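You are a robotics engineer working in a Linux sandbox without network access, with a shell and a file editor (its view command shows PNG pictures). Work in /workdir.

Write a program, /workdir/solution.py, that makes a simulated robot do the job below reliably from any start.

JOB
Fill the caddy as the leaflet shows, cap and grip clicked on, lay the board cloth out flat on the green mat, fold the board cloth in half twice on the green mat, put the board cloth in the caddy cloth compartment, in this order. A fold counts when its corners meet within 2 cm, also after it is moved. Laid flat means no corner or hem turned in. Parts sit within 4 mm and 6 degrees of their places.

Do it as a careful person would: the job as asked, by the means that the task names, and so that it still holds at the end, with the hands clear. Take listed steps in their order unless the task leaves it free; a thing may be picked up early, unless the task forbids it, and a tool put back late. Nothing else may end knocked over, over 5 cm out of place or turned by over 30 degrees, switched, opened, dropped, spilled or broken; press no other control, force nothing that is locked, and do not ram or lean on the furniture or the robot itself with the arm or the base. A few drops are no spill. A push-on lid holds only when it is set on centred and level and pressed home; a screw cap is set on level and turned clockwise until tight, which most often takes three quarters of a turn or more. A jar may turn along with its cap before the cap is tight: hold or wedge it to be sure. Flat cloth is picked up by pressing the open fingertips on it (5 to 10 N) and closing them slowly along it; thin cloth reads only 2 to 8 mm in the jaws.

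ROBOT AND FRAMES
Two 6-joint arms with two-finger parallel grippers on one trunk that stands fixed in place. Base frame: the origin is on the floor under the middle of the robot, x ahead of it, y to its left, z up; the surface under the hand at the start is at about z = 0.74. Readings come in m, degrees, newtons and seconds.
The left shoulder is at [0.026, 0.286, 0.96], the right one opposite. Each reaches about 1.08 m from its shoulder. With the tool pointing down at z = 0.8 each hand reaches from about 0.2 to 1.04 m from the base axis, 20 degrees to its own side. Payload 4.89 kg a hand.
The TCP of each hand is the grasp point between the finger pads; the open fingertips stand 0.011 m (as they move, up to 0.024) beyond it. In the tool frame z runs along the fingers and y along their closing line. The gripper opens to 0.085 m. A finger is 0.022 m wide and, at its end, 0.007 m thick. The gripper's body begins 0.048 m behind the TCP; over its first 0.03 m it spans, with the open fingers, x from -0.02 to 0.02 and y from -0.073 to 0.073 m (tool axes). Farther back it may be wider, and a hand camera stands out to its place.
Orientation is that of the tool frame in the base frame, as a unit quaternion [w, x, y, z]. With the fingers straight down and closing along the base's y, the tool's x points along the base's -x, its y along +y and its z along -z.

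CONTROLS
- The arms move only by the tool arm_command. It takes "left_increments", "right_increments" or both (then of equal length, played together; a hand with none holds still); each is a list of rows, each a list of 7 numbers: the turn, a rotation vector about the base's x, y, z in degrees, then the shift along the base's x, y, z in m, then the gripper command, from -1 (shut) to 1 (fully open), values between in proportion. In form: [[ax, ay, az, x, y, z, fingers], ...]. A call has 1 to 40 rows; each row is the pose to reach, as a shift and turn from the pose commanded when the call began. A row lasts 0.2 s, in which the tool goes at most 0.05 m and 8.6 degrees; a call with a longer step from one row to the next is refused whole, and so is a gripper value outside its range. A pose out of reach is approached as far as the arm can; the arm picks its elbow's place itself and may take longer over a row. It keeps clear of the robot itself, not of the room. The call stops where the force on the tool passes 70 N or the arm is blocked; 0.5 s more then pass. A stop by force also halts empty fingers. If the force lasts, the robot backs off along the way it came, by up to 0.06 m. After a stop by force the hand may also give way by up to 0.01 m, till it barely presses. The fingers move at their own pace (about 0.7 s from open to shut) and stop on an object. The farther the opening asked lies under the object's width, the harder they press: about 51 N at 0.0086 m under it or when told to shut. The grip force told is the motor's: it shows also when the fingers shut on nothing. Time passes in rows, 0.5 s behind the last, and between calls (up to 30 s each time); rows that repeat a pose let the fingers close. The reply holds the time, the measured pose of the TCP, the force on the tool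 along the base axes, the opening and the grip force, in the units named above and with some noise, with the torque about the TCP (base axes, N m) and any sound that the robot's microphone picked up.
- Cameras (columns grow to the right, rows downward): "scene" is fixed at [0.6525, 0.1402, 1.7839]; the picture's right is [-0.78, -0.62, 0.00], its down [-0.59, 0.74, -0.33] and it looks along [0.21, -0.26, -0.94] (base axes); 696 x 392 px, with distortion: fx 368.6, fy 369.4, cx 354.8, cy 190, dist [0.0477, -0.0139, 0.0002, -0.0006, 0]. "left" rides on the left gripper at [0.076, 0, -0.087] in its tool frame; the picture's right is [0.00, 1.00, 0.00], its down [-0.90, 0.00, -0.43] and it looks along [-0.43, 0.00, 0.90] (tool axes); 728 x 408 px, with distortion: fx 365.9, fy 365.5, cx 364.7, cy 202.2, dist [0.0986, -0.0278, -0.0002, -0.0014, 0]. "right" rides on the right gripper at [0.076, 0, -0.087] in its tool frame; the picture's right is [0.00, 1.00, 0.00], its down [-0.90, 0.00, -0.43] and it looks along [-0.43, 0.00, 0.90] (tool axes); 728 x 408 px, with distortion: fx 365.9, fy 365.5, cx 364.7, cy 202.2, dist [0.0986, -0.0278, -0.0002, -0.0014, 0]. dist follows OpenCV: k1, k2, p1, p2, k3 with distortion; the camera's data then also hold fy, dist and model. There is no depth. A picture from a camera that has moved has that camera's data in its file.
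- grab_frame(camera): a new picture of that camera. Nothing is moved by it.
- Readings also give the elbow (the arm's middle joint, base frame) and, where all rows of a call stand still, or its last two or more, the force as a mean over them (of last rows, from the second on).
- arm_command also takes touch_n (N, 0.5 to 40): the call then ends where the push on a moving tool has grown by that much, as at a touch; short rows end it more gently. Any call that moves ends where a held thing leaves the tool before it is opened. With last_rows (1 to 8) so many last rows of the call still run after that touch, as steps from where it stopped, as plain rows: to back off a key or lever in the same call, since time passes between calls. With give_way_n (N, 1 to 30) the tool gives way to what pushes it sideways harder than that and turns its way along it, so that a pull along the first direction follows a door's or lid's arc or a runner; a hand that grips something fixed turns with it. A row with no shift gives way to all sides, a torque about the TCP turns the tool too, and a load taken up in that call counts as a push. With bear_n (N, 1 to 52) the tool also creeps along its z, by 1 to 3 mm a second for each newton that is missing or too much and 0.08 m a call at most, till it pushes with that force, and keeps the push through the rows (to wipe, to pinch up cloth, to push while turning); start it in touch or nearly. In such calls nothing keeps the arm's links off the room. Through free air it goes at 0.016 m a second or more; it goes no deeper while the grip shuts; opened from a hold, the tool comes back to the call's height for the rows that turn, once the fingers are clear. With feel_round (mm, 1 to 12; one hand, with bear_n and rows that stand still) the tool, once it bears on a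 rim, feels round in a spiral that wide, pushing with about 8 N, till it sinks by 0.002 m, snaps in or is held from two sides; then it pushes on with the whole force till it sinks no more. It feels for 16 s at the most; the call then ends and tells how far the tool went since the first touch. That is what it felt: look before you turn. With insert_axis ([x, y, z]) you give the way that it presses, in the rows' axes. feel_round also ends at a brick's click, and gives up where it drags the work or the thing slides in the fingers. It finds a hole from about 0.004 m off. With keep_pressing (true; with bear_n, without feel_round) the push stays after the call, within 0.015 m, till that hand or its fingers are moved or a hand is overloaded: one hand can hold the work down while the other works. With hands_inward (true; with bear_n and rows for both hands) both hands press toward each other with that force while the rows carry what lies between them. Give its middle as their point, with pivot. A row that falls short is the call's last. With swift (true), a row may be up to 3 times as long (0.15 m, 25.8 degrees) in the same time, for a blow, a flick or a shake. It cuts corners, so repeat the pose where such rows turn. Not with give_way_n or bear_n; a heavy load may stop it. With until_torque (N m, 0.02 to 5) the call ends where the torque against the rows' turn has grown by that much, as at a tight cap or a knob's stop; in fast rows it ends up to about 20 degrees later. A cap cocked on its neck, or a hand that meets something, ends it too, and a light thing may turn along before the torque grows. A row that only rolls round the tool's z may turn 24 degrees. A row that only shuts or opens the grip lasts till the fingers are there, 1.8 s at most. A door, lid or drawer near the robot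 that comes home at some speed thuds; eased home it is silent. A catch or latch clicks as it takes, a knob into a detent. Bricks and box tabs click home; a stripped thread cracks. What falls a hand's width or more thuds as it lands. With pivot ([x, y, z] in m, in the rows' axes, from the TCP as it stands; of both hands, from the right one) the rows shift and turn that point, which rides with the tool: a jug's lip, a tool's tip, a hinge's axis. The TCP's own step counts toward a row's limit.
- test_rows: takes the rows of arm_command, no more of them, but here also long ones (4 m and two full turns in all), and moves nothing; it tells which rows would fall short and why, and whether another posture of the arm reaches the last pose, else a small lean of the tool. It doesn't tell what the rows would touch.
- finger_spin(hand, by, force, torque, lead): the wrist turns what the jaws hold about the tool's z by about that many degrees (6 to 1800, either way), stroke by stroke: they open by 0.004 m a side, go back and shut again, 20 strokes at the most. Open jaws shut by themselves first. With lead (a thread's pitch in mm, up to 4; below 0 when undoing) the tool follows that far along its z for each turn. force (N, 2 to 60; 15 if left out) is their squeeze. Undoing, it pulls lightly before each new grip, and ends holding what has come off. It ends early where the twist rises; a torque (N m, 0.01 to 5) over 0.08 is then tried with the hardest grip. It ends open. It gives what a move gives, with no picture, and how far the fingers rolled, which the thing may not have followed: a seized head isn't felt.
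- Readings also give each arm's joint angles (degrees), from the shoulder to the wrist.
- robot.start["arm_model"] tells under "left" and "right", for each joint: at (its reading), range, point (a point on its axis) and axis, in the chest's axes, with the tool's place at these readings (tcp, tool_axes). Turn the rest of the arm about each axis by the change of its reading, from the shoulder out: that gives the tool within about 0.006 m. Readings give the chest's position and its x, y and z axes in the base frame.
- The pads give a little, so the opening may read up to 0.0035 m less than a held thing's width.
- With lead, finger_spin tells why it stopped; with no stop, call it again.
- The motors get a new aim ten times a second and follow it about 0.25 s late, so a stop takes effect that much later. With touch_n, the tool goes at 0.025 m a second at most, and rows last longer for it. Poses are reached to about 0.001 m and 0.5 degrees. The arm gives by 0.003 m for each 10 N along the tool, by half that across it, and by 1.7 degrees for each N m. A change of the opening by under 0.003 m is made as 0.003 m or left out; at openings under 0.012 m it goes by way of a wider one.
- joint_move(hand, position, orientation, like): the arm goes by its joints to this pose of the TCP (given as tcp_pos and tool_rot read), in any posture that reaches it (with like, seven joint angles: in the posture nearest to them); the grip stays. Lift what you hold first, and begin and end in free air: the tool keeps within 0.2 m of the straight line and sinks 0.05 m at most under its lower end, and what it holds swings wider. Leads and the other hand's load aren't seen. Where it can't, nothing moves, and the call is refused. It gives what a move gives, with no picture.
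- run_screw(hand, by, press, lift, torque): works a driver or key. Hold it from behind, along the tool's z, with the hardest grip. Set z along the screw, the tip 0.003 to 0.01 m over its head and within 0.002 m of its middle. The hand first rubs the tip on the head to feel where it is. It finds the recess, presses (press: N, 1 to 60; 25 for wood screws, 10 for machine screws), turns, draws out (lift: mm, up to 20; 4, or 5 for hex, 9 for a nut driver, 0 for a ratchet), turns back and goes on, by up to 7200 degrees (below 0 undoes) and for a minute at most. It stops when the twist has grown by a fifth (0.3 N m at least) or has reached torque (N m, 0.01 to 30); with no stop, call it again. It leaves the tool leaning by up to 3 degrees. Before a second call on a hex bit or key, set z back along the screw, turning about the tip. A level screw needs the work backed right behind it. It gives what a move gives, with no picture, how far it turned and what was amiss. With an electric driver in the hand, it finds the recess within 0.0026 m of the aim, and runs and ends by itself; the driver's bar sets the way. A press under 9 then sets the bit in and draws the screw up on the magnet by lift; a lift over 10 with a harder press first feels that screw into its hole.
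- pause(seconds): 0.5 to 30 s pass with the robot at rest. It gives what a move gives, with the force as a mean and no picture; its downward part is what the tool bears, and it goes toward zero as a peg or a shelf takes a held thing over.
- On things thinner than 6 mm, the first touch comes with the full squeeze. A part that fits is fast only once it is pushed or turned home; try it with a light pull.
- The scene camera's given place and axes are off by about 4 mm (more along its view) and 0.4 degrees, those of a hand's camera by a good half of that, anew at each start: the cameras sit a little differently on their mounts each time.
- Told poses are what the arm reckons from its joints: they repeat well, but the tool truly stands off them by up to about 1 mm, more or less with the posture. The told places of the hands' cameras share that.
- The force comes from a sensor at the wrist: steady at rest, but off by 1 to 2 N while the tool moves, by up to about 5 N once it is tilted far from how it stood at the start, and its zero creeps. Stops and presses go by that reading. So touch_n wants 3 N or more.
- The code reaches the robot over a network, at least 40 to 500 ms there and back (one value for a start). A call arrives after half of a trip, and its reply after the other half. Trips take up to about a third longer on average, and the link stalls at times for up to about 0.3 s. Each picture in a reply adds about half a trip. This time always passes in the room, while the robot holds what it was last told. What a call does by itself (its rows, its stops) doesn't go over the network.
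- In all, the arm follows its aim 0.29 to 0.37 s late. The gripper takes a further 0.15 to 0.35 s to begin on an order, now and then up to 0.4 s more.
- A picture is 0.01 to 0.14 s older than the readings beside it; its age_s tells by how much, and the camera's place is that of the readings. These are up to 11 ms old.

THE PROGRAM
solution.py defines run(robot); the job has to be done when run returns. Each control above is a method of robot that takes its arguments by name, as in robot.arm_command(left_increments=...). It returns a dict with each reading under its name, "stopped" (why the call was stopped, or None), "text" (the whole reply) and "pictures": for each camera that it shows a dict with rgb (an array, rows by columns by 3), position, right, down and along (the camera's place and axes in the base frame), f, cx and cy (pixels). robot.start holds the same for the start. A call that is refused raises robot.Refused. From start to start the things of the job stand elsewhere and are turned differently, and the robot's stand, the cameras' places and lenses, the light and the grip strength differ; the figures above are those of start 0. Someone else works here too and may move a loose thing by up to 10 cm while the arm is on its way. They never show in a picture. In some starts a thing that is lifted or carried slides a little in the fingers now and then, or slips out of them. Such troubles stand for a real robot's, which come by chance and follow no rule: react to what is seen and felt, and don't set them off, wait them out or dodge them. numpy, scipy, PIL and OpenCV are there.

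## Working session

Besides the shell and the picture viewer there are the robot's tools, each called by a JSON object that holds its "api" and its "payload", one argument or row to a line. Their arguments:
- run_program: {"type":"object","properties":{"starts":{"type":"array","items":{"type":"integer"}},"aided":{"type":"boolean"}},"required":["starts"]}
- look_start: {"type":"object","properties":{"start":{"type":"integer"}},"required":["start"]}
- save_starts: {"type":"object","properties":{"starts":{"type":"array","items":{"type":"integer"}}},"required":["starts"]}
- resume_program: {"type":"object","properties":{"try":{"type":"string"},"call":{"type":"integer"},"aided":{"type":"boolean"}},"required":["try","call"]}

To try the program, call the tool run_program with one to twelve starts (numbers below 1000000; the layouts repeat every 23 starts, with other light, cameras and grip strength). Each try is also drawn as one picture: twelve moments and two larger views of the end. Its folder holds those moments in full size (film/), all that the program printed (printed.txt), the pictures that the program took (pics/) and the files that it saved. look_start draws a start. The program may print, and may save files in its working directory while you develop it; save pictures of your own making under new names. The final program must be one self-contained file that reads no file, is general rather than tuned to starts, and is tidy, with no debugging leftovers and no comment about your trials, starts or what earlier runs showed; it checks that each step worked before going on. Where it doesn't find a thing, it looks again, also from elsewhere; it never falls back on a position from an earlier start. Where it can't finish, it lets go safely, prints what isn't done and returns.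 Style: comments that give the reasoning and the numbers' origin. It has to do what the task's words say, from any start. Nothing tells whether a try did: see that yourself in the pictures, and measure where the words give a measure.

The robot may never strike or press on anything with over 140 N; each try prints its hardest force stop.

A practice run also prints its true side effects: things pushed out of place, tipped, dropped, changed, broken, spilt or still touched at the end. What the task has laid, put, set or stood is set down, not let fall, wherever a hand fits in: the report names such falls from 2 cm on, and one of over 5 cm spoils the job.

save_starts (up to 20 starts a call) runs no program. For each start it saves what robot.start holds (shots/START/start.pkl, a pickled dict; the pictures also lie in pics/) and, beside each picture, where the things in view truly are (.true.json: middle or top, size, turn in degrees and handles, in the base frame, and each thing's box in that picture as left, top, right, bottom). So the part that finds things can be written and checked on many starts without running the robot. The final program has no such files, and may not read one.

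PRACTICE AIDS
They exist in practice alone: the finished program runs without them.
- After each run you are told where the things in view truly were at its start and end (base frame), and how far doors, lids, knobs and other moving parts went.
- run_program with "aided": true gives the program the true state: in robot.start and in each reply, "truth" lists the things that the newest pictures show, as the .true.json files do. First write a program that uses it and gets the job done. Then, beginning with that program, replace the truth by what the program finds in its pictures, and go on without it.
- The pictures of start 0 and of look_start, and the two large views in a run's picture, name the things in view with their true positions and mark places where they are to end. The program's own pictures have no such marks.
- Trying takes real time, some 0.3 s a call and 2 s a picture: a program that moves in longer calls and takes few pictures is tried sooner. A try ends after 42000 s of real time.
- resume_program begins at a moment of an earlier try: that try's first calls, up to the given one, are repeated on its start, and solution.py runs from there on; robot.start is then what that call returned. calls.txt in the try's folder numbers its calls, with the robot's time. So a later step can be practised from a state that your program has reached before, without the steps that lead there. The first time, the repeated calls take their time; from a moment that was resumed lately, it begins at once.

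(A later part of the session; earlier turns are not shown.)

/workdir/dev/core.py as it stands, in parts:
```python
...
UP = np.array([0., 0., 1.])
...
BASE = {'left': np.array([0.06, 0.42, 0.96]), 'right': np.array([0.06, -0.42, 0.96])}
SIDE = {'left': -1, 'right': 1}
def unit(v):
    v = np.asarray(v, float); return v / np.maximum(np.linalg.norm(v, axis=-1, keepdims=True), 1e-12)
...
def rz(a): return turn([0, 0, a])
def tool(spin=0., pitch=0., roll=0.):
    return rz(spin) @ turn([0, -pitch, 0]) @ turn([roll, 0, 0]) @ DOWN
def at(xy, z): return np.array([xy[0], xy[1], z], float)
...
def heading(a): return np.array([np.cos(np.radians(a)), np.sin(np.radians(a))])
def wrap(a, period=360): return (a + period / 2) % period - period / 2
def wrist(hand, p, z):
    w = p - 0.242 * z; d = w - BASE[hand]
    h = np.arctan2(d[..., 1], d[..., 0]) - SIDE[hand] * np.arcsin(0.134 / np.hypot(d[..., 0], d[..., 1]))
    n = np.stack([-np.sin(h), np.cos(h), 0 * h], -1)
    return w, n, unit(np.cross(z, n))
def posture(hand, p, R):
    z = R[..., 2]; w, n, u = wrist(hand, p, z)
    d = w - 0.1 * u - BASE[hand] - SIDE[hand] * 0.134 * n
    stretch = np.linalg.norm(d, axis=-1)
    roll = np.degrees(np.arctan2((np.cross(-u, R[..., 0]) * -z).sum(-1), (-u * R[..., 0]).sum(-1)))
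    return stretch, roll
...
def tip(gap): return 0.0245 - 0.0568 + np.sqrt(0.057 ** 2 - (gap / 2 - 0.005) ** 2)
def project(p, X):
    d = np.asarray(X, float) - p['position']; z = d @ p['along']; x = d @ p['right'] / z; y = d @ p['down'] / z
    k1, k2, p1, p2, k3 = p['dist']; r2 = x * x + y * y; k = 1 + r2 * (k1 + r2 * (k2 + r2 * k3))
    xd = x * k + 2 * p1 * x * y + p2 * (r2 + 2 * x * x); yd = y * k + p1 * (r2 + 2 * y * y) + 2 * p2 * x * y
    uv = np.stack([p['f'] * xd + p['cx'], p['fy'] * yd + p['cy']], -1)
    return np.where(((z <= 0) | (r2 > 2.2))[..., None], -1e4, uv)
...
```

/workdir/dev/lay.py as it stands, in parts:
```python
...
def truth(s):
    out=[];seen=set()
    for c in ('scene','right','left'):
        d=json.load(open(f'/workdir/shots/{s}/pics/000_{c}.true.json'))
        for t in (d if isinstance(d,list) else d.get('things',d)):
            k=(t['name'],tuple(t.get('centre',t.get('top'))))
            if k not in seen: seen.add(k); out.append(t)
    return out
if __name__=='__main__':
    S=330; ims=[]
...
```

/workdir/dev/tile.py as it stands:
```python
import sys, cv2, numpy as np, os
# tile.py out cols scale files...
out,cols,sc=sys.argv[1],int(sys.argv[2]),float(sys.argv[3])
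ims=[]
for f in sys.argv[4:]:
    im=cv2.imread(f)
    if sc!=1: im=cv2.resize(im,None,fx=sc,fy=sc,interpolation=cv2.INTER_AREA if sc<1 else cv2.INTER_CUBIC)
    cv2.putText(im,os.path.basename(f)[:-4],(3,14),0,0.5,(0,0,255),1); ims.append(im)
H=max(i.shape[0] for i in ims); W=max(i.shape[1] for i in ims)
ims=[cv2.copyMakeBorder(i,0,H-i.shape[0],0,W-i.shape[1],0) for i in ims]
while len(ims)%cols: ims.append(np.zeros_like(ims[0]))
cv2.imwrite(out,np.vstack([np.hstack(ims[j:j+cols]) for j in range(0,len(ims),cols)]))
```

{"api": "run_program", "payload": {
  "starts": [22],
  "aided": true
}}

```text
start 22: the program ran to its end; ended at 49 s after 22 calls; force stops 0; side effects: none; picture: runs/040_start22/film.png
truly, at the start (base frame, m): kit caddy middle [0.828, -0.1, 0.76], turned -70.0 degrees; kit pen middle [0.945, -0.428, 0.812], turned -90.0 degrees; kit pen middle [0.945, -0.336, 0.812], turned -90.0 degrees; kit pen middle [0.945, -0.474, 0.812], turned -90.0 degrees; kit pen middle [0.945, -0.382, 0.812], turned -90.0 degrees; cleaner bottle middle [0.842, -0.543, 0.798], turned -91.0 degrees; eraser pad middle [0.645, -0.319, 0.751], turned 151.0 degrees; spray cap middle [0.68, -0.435, 0.755], turned 51.0 degrees; eraser grip middle [0.831, -0.327, 0.751], turned -60.0 degrees; board cloth middle [0.815, 0.403, 0.761], its own corners [[0.741, 0.312, 0.744], [0.815, 0.401, 0.741], [0.82, 0.545, 0.741], [0.841, 0.337, 0.757]], 20% lying open; green mat top [0.835, 0.108, 0.742], turned -90.0 degrees; caddy cloth compartment top [0.779, -0.118, 0.745], turned -70.0 degrees
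truly, at the end (base frame, m): kit caddy middle [0.828, -0.1, 0.76], turned -70.0 degrees; kit pen middle [0.945, -0.428, 0.812], turned -90.0 degrees; kit pen middle [0.945, -0.474, 0.812], turned -90.0 degrees; cleaner bottle middle [0.842, -0.543, 0.798], turned -91.0 degrees; eraser pad middle [0.645, -0.319, 0.751], turned 151.0 degrees; eraser grip middle [0.831, -0.327, 0.751], turned -60.0 degrees; board cloth middle [0.815, 0.403, 0.761], its own corners [[0.741, 0.312, 0.744], [0.815, 0.401, 0.741], [0.82, 0.545, 0.741], [0.841, 0.337, 0.757]], 20% lying open; green mat top [0.835, 0.108, 0.742], turned -90.0 degrees; caddy cloth compartment top [0.779, -0.118, 0.745], turned -70.0 degrees; leaflet middle [1.187, -0.069, 0.873], turned -89.0 degrees
(16.79628319550229)) [ 0.6314 -0.435   0.8356]
grip (np.float64(0.5241609051624442), np.float64(3.453999992220202)) [ 0.7824 -0.327   0.8316]
bottle (np.float64(0.4633165947410641), np.float64(22.601405734322277)) [ 0.7366 -0.543   0.9236]
pens (np.float64(0.539204286977524), np.float64(10.984019676848295)) [ 0.8222 -0.43    0.9355]
leaf (np.float64(0.836159256990006), np.float64(17.392773511290347)) [ 1.0306 -0.0689  0.9828]
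   ! 48.3 right hand out of reach, approached as far as the arm can: row 12 (row 12: joint 3 at its end (1 is at the shoulder); short by 0.029 m and 2.0 degrees)
[{'name': 'kit caddy', 'centre': [0.828, -0.1, 0.76], 'size': [0.21, 0.312, 0.036], 'yaw': -70.0, 'tilt': 1, 'foot_top_z': [0.74, 0.779]}, {'name': 'kit pen', 'centre': [0.945, -0.428, 0.812], 'size': [0.016, 0.016, 0.134], 'yaw': -90.0, 'tilt': 0, 'foot_top_z': [0.745, 0.879]}, {'name': 'kit pen', 'centre': [0.945, -0.336, 0.812], 'size': [0.016, 0.016, 0.134], 'yaw': -90.0, 'tilt': 0, 'foot_top_z': [0.745, 0.879]}, {'name': 'kit pen', 'centre': [0.945, -0.474, 0.812], 'size': [0.016, 0.016, 0.134], 'yaw': -90.0, 'tilt': 0, 'foot_top_z': [0.745, 0.879]}, {'name': 'kit pen', 'centre': [0.945, -0.382, 0.812], 'size': [0.016, 0.016, 0.134], 'yaw': -90.0, 'tilt': 0, 'foot_top_z': [0.745, 0.879]}, {'name': 'cleaner bottle', 'centre': [0.842, -0.543, 0.798], 'size': [0.04, 0.04, 0.116], 'yaw': -91.0, 'tilt': 0, 'foot_top_z': [0.74, 0.856]}, {'name': 'eraser pad', 'centre': [0.645, -0.319, 0.751], 'size': [0.109, 0.047, 0.023], 'yaw': 151.0, 'tilt': 0, 'foot_top_z': [0.74, 0.763]}, {'name': 'spray cap', 'centre': [0.68, -0.435, 0.755], 'size': [0.025, 0.025, 0.03], 'yaw': 51.0, 'tilt': 0, 'foot_top_z': [0.74, 0.77]}, {'name': 'eraser grip', 'centre': [0.831, -0.327, 0.751], 'size': [0.109, 0.047, 0.022], 'yaw': -60.0, 'tilt': 0, 'foot_top_z': [0.74, 0.762]}, {'name': 'board cloth', 'centre': [0.815, 0.403, 0.761], 'corners': [[0.82, 0.545, 0.741], [0.741, 0.312, 0.744], [0.841, 0.337, 0.757], [0.86, 0.5, 0.754]], 'top_z': 0.797, 'own_corners': [[0.741, 0.312, 0.744], [0.815, 0.401, 0.741], [0.82, 0.545, 0.741], [0.841, 0.337, 0.757]], 'lies_open': 0.2}, {'name': 'green mat', 'top': [0.835, 0.108, 0.742], 'size': [0.334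, 0.366], 'yaw': -90.0}, {'name': 'caddy cloth compartment', 'top': [0.779, -0.118, 0.745], 'size': [0.2, 0.198], 'yaw': -70.0}, {'name': 'leaflet', 'centre': [1.187, -0.069, 0.873], 'size': [0.42, 0.193, 0.265], 'yaw': -89.0, 'tilt': 0, 'foot_top_z': [0.74, 1.005]}]
```

```bash
cd /workdir/runs/040_start22; python3 ../../dev/tile.py ../../dev/a.png 3 0.9 v_*.png
```

```text
(no output)
```

View /workdir/dev/a.png

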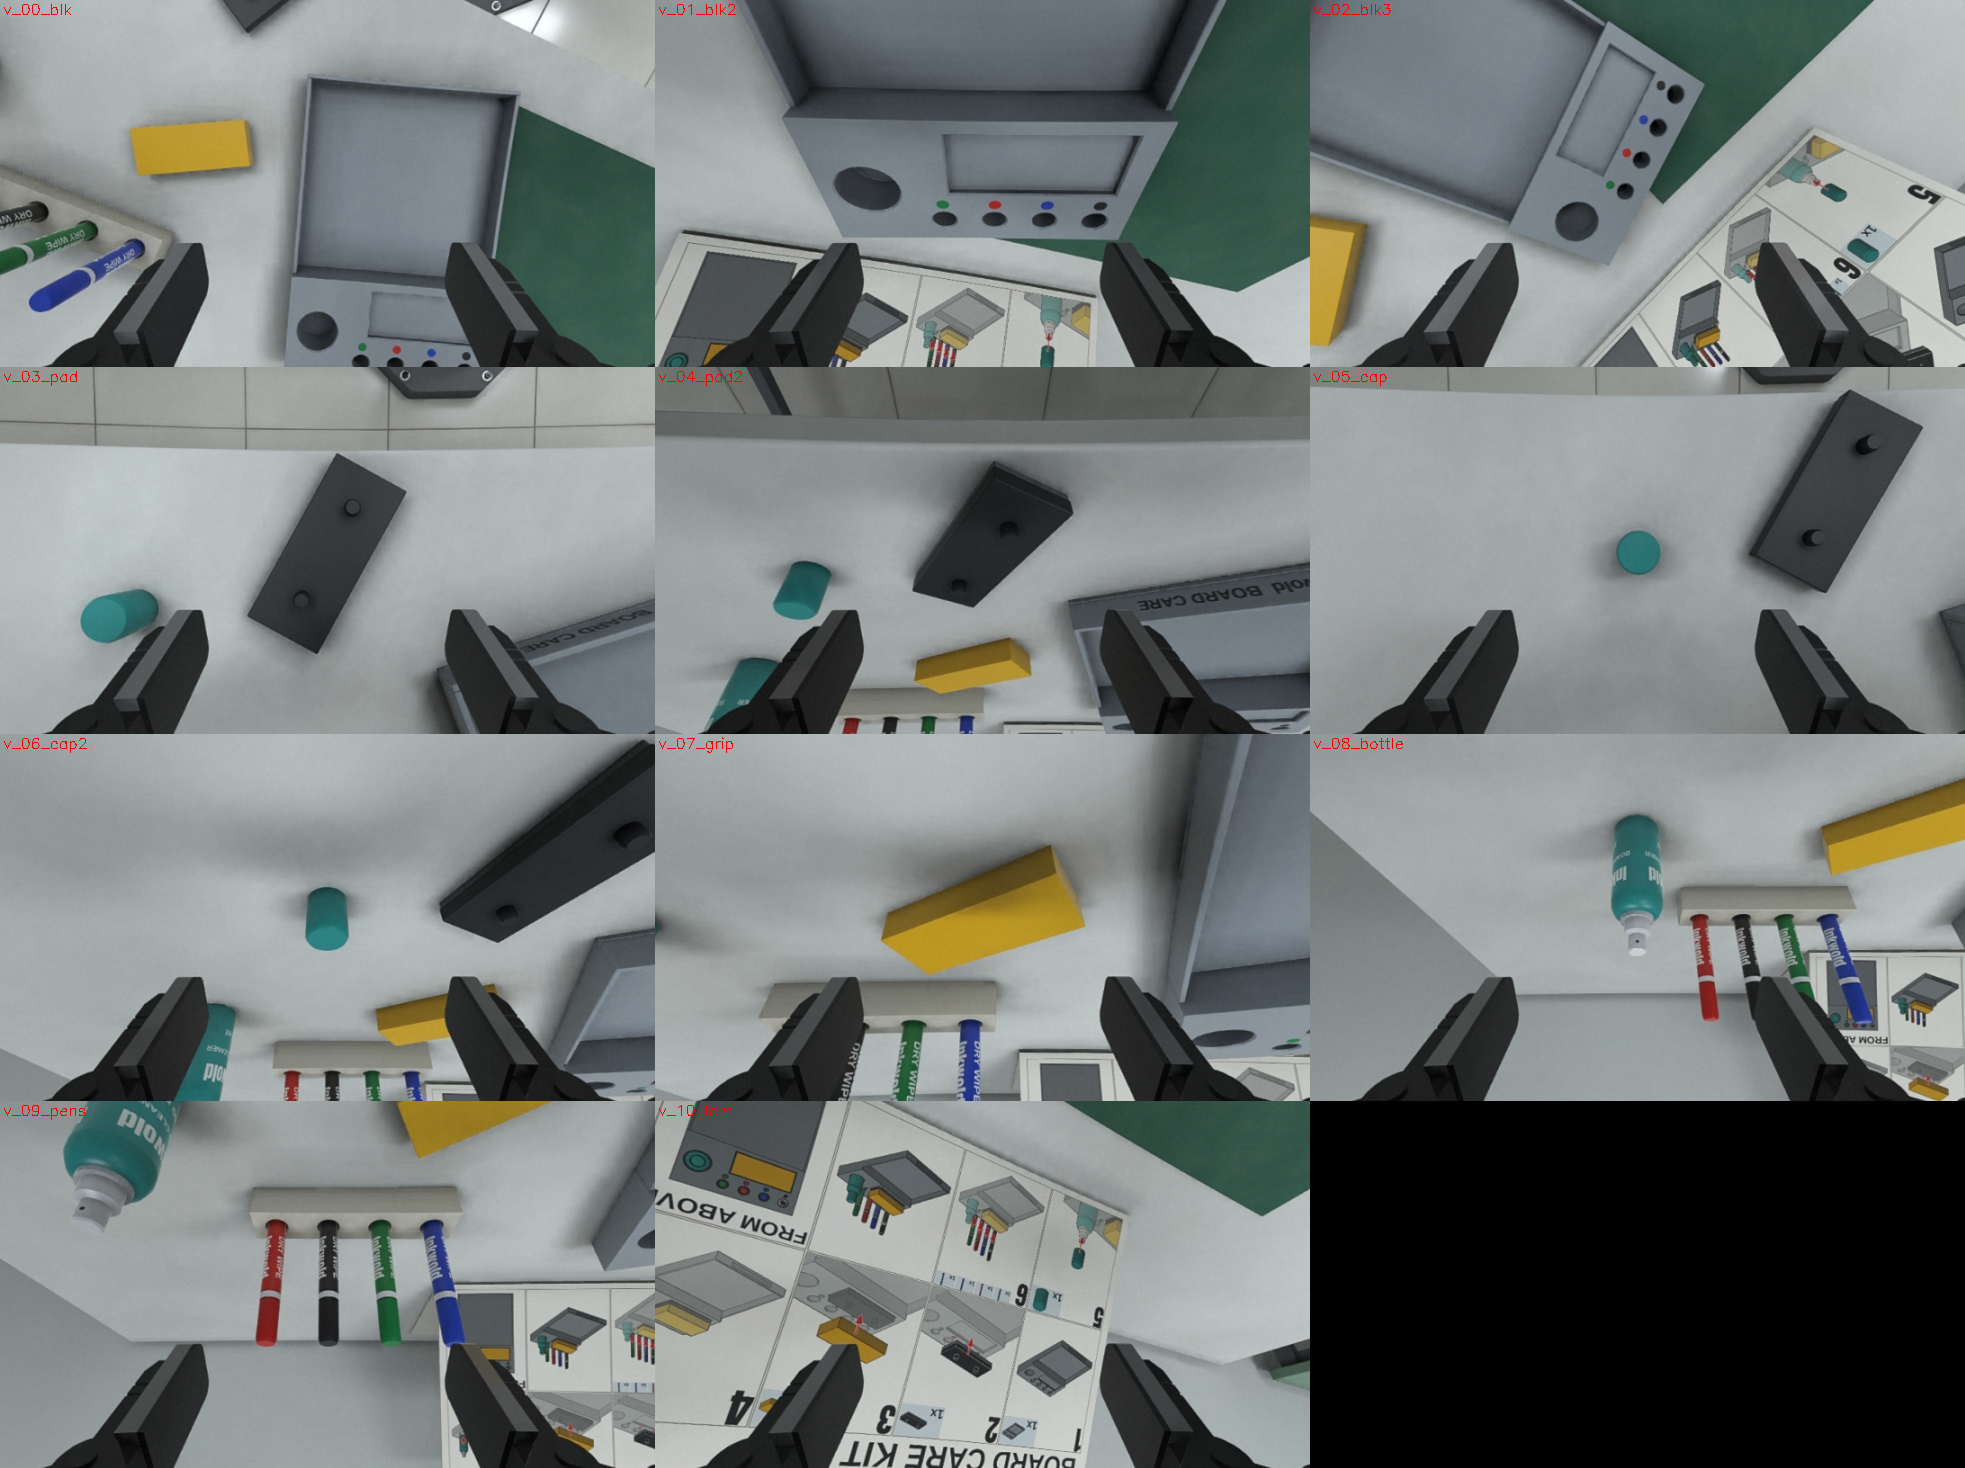

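```bash
cd /workdir; cat > dev/m1.py <<'E'
exec(open('/workdir/dev/core.py').read())
def L(n): return pickle.load(open('/workdir/runs/040_start22/v_%s.pkl'%n,'rb'))
def rect(p,c,yaw,z,xr,yr,res):
    xs=np.arange(xr[0],xr[1],res); ys=np.arange(yr[1],yr[0],-res)
    X,Y=np.meshgrid(xs,ys); W=np.stack([X,Y,0*X],-1)@rz(yaw).T+at(c,z)
    uv=project(p,W).astype(np.float32); im=cv2.remap(p['rgb'],uv[...,0],uv[...,1],cv2.INTER_CUBIC)[:,:,::-1].copy()
    im=np.clip(im*1.5,0,255).astype(np.uint8)
    for x in np.arange(np.ceil(xr[0]*100),xr[1]*100):
        u=int((x/100-xr[0])/res); cv2.line(im,(u,0),(u,8),(0,0,255),1); cv2.putText(im,'%d'%x,(u-6,20),0,0.35,(0,0,255),1)
    for y in np.arange(np.ceil(yr[0]*100),yr[1]*100):
        v=int((yr[1]-y/100)/res); cv2.line(im,(0,v),(8,v),(0,0,255),1); cv2.putText(im,'%d'%y,(10,v+4),0,0.35,(0,0,255),1)
    return im
if __name__=='__main__':
    ims=[rect(L(n),[0.828,-0.1],-70,0.777,(-0.12,0.12),(0.03,0.17),0.00025) for n in ('00_blk','01_blk2','02_blk3')]
    ims.append(rect(L('03_pad'),[0.645,-0.319],151,0.756,(-0.12,0.12),(-0.07,0.07),0.00025)[:560,:960])
    cv2.imwrite('/workdir/dev/a.png',np.vstack([np.hstack(ims[:2]),np.hstack(ims[2:])]))
E
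python3 dev/m1.py
```

```text
(no output)
```

View /workdir/dev/a.png

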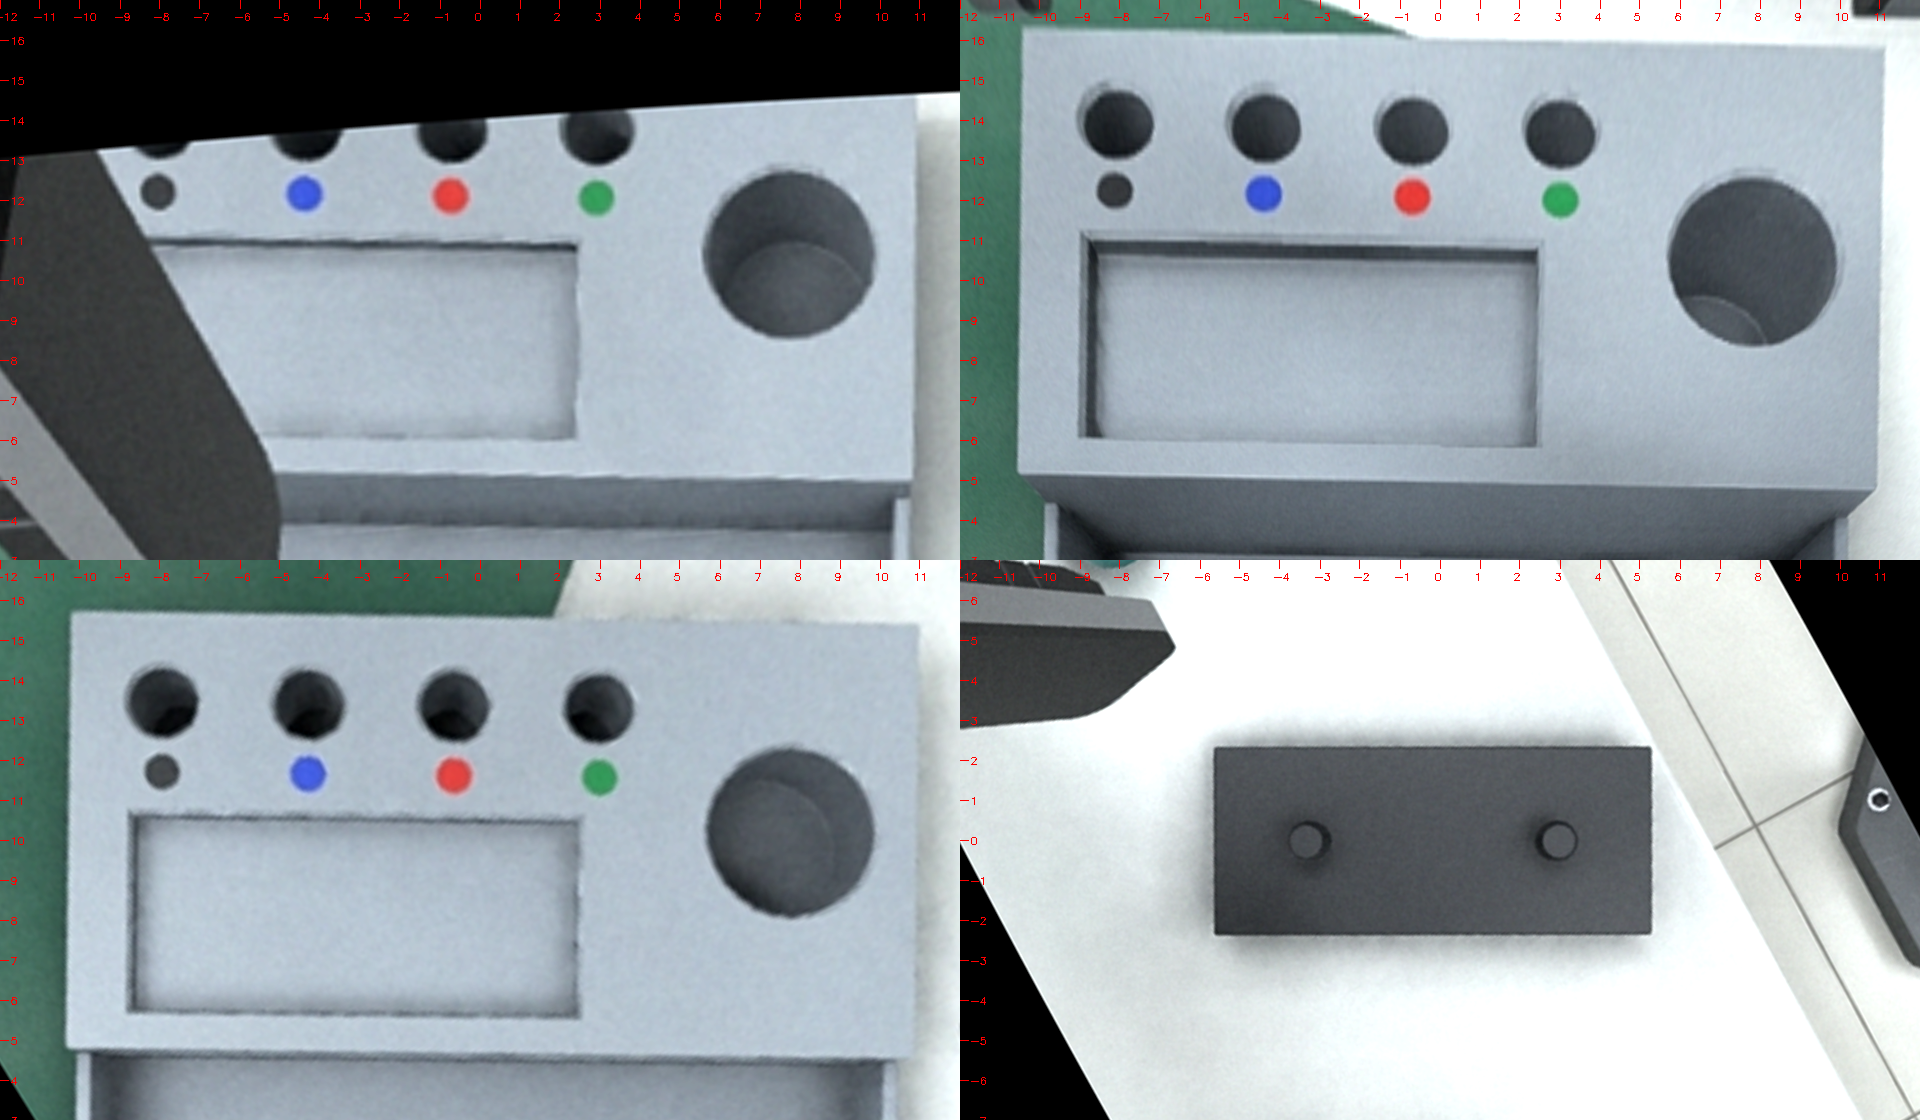

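```bash
cd /workdir; cat > dev/g1.py <<'E'
exec(open('/workdir/dev/core.py').read())
import sys; sys.path.insert(0,'/workdir/dev')
from lay import truth
def boxd(q,lo,hi):
    d=np.maximum(np.array(lo)-q,q-np.array(hi)); return np.linalg.norm(np.maximum(d,0),axis=-1)+np.minimum(d.max(-1),0)
def segd(X,a,b):
    ab=(b-a)[:,None]; t=np.clip(((X[None]-a[:,None])*ab).sum(-1)/(ab*ab).sum(-1),0,1)
    return np.linalg.norm(X[None]-a[:,None]-t[...,None]*ab,axis=-1)
def clearance(hand,p,R,gap,X,r):
    q=np.einsum('nki,nij->nkj',X[None]-p[:,None],R); qa=q.copy(); qa[...,1]=abs(q[...,1]); g=gap/2
    d=[boxd(qa,[-0.011,g,-0.03],[0.011,g+0.012,tip(gap)]),boxd(qa,[-0.02,0,-0.08],[0.02,g+0.03,-0.03]),
       boxd(qa,[0.03,0,-0.125],[0.10,0.022,-0.07]),boxd(qa,[-0.056,0,-0.128],[0,0.018,-0.084]),
       np.linalg.norm(np.stack([np.maximum(np.hypot(q[...,0],q[...,1])-0.039,0),np.maximum(q[...,2]+0.075,0)],-1),axis=-1)+np.maximum(-0.28-q[...,2],0)]
    w,n,u=wrist(hand,p,R[:,:,2]); w1=w-0.1*u; f=w1-SIDE[hand]*0.134*n
    d+=[segd(X,w+0.02*u,w1)-0.045,segd(X,w1,f)-0.045,segd(X,f,f+0.2*unit(BASE[hand]-f))-0.045]
    d=np.stack(d)-r
    return d.min((0,2)),d.min(2).argmin(0)
def obstacles(T,skip):
    X=[];r=[]
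    for t in T:
        if t is skip: continue
        if t['name'] in('kit pen','cleaner bottle','spray cap'):
            rad=t['size'][0]/2
            for z in np.arange(t['foot_top_z'][1]-min(rad,0.006),0.745,-0.01): X.append([*t['centre'][:2],z]); r.append(rad)
    return np.array(X),np.array(r)
if __name__=='__main__':
  for s in range(23):
    T=truth(s)
    for t in T:
        n=t['name']
        if n not in('cleaner bottle','spray cap','eraser pad','eraser grip'): continue
        c=np.array(t['centre']); 
        if c[0]<0.86: continue
        X,r=obstacles(T,t); C=[]
        box='eraser' in n
        for psi in range(-90,91,5):
            dl=abs(wrap(psi-t['yaw'],180)) if box else 0
            if dl>35: continue
            for th in range(0,66,3):
              for ro in (0,-8,8):
                for fl in (0,1):
                  for off in ((0,0.02,0.035) if box else (0,)):
                    R=tool(psi,th,ro)@rz(180*fl)
                    gap={'cleaner bottle':0.055,'spray cap':0.04}.get(n,0.062+dl*0.0006)
                    low=-(tip(gap)*R[2,2]-0.011*abs(R[2,0])-gap/2*abs(R[2,1]))
                    z={'cleaner bottle':0.815}.get(n,0.743+low)
                    ax=heading(t['yaw']); ax=ax*np.sign(ax[0])
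                    p=at(c[:2]-off*ax,z)-0.008*at(R[:2,2],0)
                    C.append((p,R,psi,th,ro,fl,dl,off,gap))
        P=np.array([c_[0] for c_ in C]); R=np.array([c_[1] for c_ in C]); st,roll=posture('right',P,R)
        ok=np.where((st<0.806)&(abs(roll)<172))[0]
        if not len(ok): print(s,n,c[:2],'NONE',st.min().round(3)); continue
        cl=np.zeros(len(ok));wh=np.zeros(len(ok),int)
        for g in set(C[i][8] for i in ok):
            m=np.array([C[i][8]==g for i in ok]); cl[m],wh[m]=clearance('right',P[ok[m]],R[ok[m]],g,X,r)
        cost=np.array([C[i][3]*0.3+abs(C[i][4])+C[i][6]+C[i][7]*200 for i in ok])-np.minimum(cl,0.012)*5000
        j=cost.argmin(); i=ok[j]
        print(s,n,c[:2],t['yaw'] if box else '','psi,th,ro,flip,dl,off',C[i][2:8],'clear %.3f'%cl[j],wh[j],'roll %d'%roll[i],'st %.3f'%st[i],'best %.3f'%cl.max())
E
time python3 dev/g1.py
```

```text
0 eraser pad [ 1.045 -0.431] 72.0 psi,th,ro,flip,dl,off (65, 27, -8, 1, 7.0, 0) clear 0.008 1 roll -105 st 0.804 best 0.008
1 spray cap [ 0.903 -0.46 ]  psi,th,ro,flip,dl,off (-5, 18, 8, 0, 0, 0) clear 0.009 1 roll 9 st 0.659 best 0.009
1 eraser grip [ 1.088 -0.351] 43.0 psi,th,ro,flip,dl,off (45, 33, 0, 1, 2.0, 0.035) clear 0.012 4 roll -128 st 0.804 best 0.020
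2 cleaner bottle [ 0.968 -0.253]  psi,th,ro,flip,dl,off (0, 3, 0, 0, 0, 0) clear 0.018 1 roll -2 st 0.806 best 0.060
2 spray cap [ 1.024 -0.455]  psi,th,ro,flip,dl,off (-65, 12, 8, 1, 0, 0) clear 0.007 4 roll 125 st 0.804 best 0.007
3 spray cap [ 1.033 -0.386]  psi,th,ro,flip,dl,off (20, 15, 0, 1, 0, 0) clear 0.015 4 roll -153 st 0.805 best 0.030
3 eraser grip [ 0.875 -0.49 ] -152.0 psi,th,ro,flip,dl,off (30, 0, 0, 0, 2.0, 0) clear 0.071 3 roll 44 st 0.708 best 0.155
4 cleaner bottle [ 0.866 -0.329]  psi,th,ro,flip,dl,off (-90, 0, 0, 0, 0, 0) clear 0.013 1 roll -86 st 0.707 best 0.061
4 spray cap [ 1.013 -0.329]  psi,th,ro,flip,dl,off (-15, 15, -8, 1, 0, 0) clear 0.006 4 roll 164 st 0.804 best 0.006
5 spray cap [ 0.998 -0.539]  psi,th,ro,flip,dl,off (-40, 9, 0, 1, 0, 0) clear -0.008 4 roll 154 st 0.805 best -0.008
5 eraser grip [ 0.866 -0.66 ] -68.0 psi,th,ro,flip,dl,off (-70, 0, 0, 0, 2.0, 0) clear 0.046 1 roll -44 st 0.732 best 0.089
6 cleaner bottle [ 1.032 -0.283]  psi,th,ro,flip,dl,off (-10, 18, 0, 0, 0, 0) clear 0.026 1 roll -10 st 0.805 best 0.037
6 eraser pad [ 1.009 -0.597] -135.0 psi,th,ro,flip,dl,off (45, 24, 0, 0, 0.0, 0) clear 0.073 1 roll 67 st 0.803 best 0.113
7 spray cap [ 0.872 -0.501]  psi,th,ro,flip,dl,off (-90, 0, 0, 0, 0, 0) clear 0.016 1 roll -74 st 0.707 best 0.040
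8 cleaner bottle [ 1.132 -0.404]  psi,th,ro,flip,dl,off (5, 54, 0, 0, 0, 0) clear 0.011 5 roll 8 st 0.804 best 0.011
8 spray cap [ 1.059 -0.447]  psi,th,ro,flip,dl,off (35, 27, 0, 1, 0, 0) clear 0.014 3 roll -134 st 0.806 best 0.014
9 cleaner bottle [ 0.956 -0.623]  psi,th,ro,flip,dl,off (55, 9, 0, 0, 0, 0) clear 0.013 1 roll 78 st 0.800 best 0.029
9 spray cap [ 1.027 -0.49 ]  psi,th,ro,flip,dl,off (-75, 21, 8, 0, 0, 0) clear 0.008 1 roll -63 st 0.804 best 0.008
10 cleaner bottle [ 1.066 -0.397]  psi,th,ro,flip,dl,off (5, 24, 0, 1, 0, 0) clear 0.019 3 roll -168 st 0.804 best 0.028
10 spray cap [ 0.922 -0.547]  psi,th,ro,flip,dl,off (-80, 0, 0, 1, 0, 0) clear 0.013 3 roll 117 st 0.762 best 0.055
11 cleaner bottle [ 0.87  -0.523]  psi,th,ro,flip,dl,off (-90, 0, 0, 0, 0, 0) clear 0.026 1 roll -73 st 0.712 best 0.072
11 spray cap [ 0.966 -0.162]  psi,th,ro,flip,dl,off (-25, 9, 0, 0, 0, 0) clear 0.104 6 roll -33 st 0.804 best 0.137
11 eraser grip [ 1.066 -0.376] -135.0 psi,th,ro,flip,dl,off (45, 30, 0, 1, 0.0, 0.02) clear 0.011 4 roll -126 st 0.800 best 0.016
12 cleaner bottle [ 1.102 -0.404]  psi,th,ro,flip,dl,off (5, 36, 0, 1, 0, 0) clear 0.027 3 roll -169 st 0.804 best 0.032
13 cleaner bottle [ 0.974 -0.558]  psi,th,ro,flip,dl,off (-65, 6, 0, 1, 0, 0) clear 0.022 3 roll 130 st 0.805 best 0.060
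14 spray cap [ 1.026 -0.375]  psi,th,ro,flip,dl,off (-65, 15, 8, 0, 0, 0) clear 0.007 1 roll -59 st 0.805 best 0.007
15 cleaner bottle [ 1.066 -0.413]  psi,th,ro,flip,dl,off (5, 24, 0, 1, 0, 0) clear 0.021 3 roll -167 st 0.804 best 0.027
15 spray cap [ 0.892 -0.27 ]  psi,th,ro,flip,dl,off (-90, 0, 0, 0, 0, 0) clear 0.028 3 roll -91 st 0.736 best 0.063
15 eraser grip [ 0.875 -0.367] 83.0 psi,th,ro,flip,dl,off (85, 6, -8, 0, 2.0, 0.035) clear 0.012 1 roll 94 st 0.664 best 0.026
16 cleaner bottle [ 1.096 -0.428]  psi,th,ro,flip,dl,off (5, 33, 0, 1, 0, 0) clear 0.027 3 roll -167 st 0.806 best 0.031
16 spray cap [ 1.03  -0.331]  psi,th,ro,flip,dl,off (-55, 39, 0, 0, 0, 0) clear 0.014 1 roll -53 st 0.805 best 0.015
17 cleaner bottle [ 0.94  -0.602]  psi,th,ro,flip,dl,off (-90, 0, 0, 1, 0, 0) clear 0.026 3 roll 110 st 0.795 best 0.061
18 cleaner bottle [ 1.045 -0.321]  psi,th,ro,flip,dl,off (-15, 21, 0, 1, 0, 0) clear 0.015 3 roll 166 st 0.804 best 0.026
18 spray cap [ 1.022 -0.413]  psi,th,ro,flip,dl,off (-70, 12, 8, 1, 0, 0) clear 0.007 4 roll 117 st 0.806 best 0.007
19 cleaner bottle [ 0.865 -0.376]  psi,th,ro,flip,dl,off (-90, 0, 0, 0, 0, 0) clear 0.014 1 roll -83 st 0.702 best 0.058
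19 eraser pad [ 1.04  -0.467] -120.0 psi,th,ro,flip,dl,off (60, 48, 0, 0, 0.0, 0) clear 0.010 1 roll 77 st 0.804 best 0.015
20 cleaner bottle [ 1.022 -0.536]  psi,th,ro,flip,dl,off (-30, 15, 0, 1, 0, 0) clear 0.014 3 roll 164 st 0.806 best 0.049
20 spray cap [ 0.875 -0.475]  psi,th,ro,flip,dl,off (-55, 0, 0, 0, 0, 0) clear 0.013 1 roll -41 st 0.707 best 0.049
21 cleaner bottle [ 1.039 -0.176]  psi,th,ro,flip,dl,off (-5, 27, 0, 0, 0, 0) clear 0.110 6 roll -11 st 0.803 best 0.136
real	0m11.456s
user	0m10.789s
sys	0m0.432s
```

```bash
cd /workdir; df -h . | tail -1; du -sh runs; ls runs/040_start22/pics | head -8; cat runs/040_start22/pics/$(ls runs/040_start22/pics | grep json | sed -n 5p) | head -c 900; echo; head -5 runs/040_start22/calls.txt | cut -c1-200
cat > dev/m2.py <<'E'
exec(open('/workdir/dev/m1.py').read().split("if __name__")[0])
def side(p,c,xr,zr,res):
    d=unit(at(np.array(c)-p['position'][:2],0)); s=np.cross(d,UP)
    xs=np.arange(xr[0],xr[1],res); zs=np.arange(zr[1],zr[0],-res); X,Z=np.meshgrid(xs,zs)
    W=at(c,0.74)+X[...,None]*s+Z[...,None]*UP
    uv=project(p,W).astype(np.float32); im=cv2.remap(p['rgb'],uv[...,0],uv[...,1],cv2.INTER_CUBIC)[:,:,::-1].copy()
    for x in np.arange(np.ceil(xr[0]*100),xr[1]*100):
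        u=int((x/100-xr[0])/res); cv2.line(im,(u,0),(u,8),(0,0,255),1); cv2.putText(im,'%d'%x,(u-6,20),0,0.35,(0,0,255),1)
    for y in np.arange(np.ceil(zr[0]*100),zr[1]*100):
        v=int((zr[1]-y/100)/res); cv2.line(im,(0,v),(8,v),(0,0,255),1); cv2.putText(im,'%d'%y,(10,v+4),0,0.35,(0,0,255),1)
    print(np.degrees(np.arctan2(p['position'][2]-0.82,np.linalg.norm(np.array(c)-p['position'][:2]))))
    return im
ims=[side(L('08_bottle'),[0.842,-0.543],(-0.04,0.04),(-0.03,0.16),0.00025),side(L('09_pens'),[0.945,-0.428],(-0.08,0.14),(-0.03,0.16),0.00025),side(L('06_cap2'),[0.68,-0.435],(-0.04,0.04),(-0.03,0.16),0.00025)]
cv2.imwrite('/workdir/dev/a.png',np.hstack(ims))
E
python3 dev/m2.py
```

```text
/dev/vda        252G  2.2G   79G   3% /
759M	runs
000_left.json
000_left.png
000_right.json
000_right.png
000_scene.json
000_scene.png
002_right.json
002_right.png
{"position": [0.7741, -0.1191, 0.9304], "right": [-0.3348, 0.9423, -0.0011], "down": [0.6624, 0.2362, 0.7108], "along": [0.6701, 0.2372, -0.7034], "f": 365.9, "cx": 364.7, "cy": 202.2, "fy": 365.5, "dist": [0.0986, -0.0278, -0.0002, -0.0014, 0], "model": "radial", "age_s": 0.045}
1 5.0 s arm_command
2 5.2 s grab_frame
3 8.9 s arm_command
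4 9.2 s grab_frame
5 13.7 s arm_command
31.125523460735746
31.1349806277724
21.91009360635497
```

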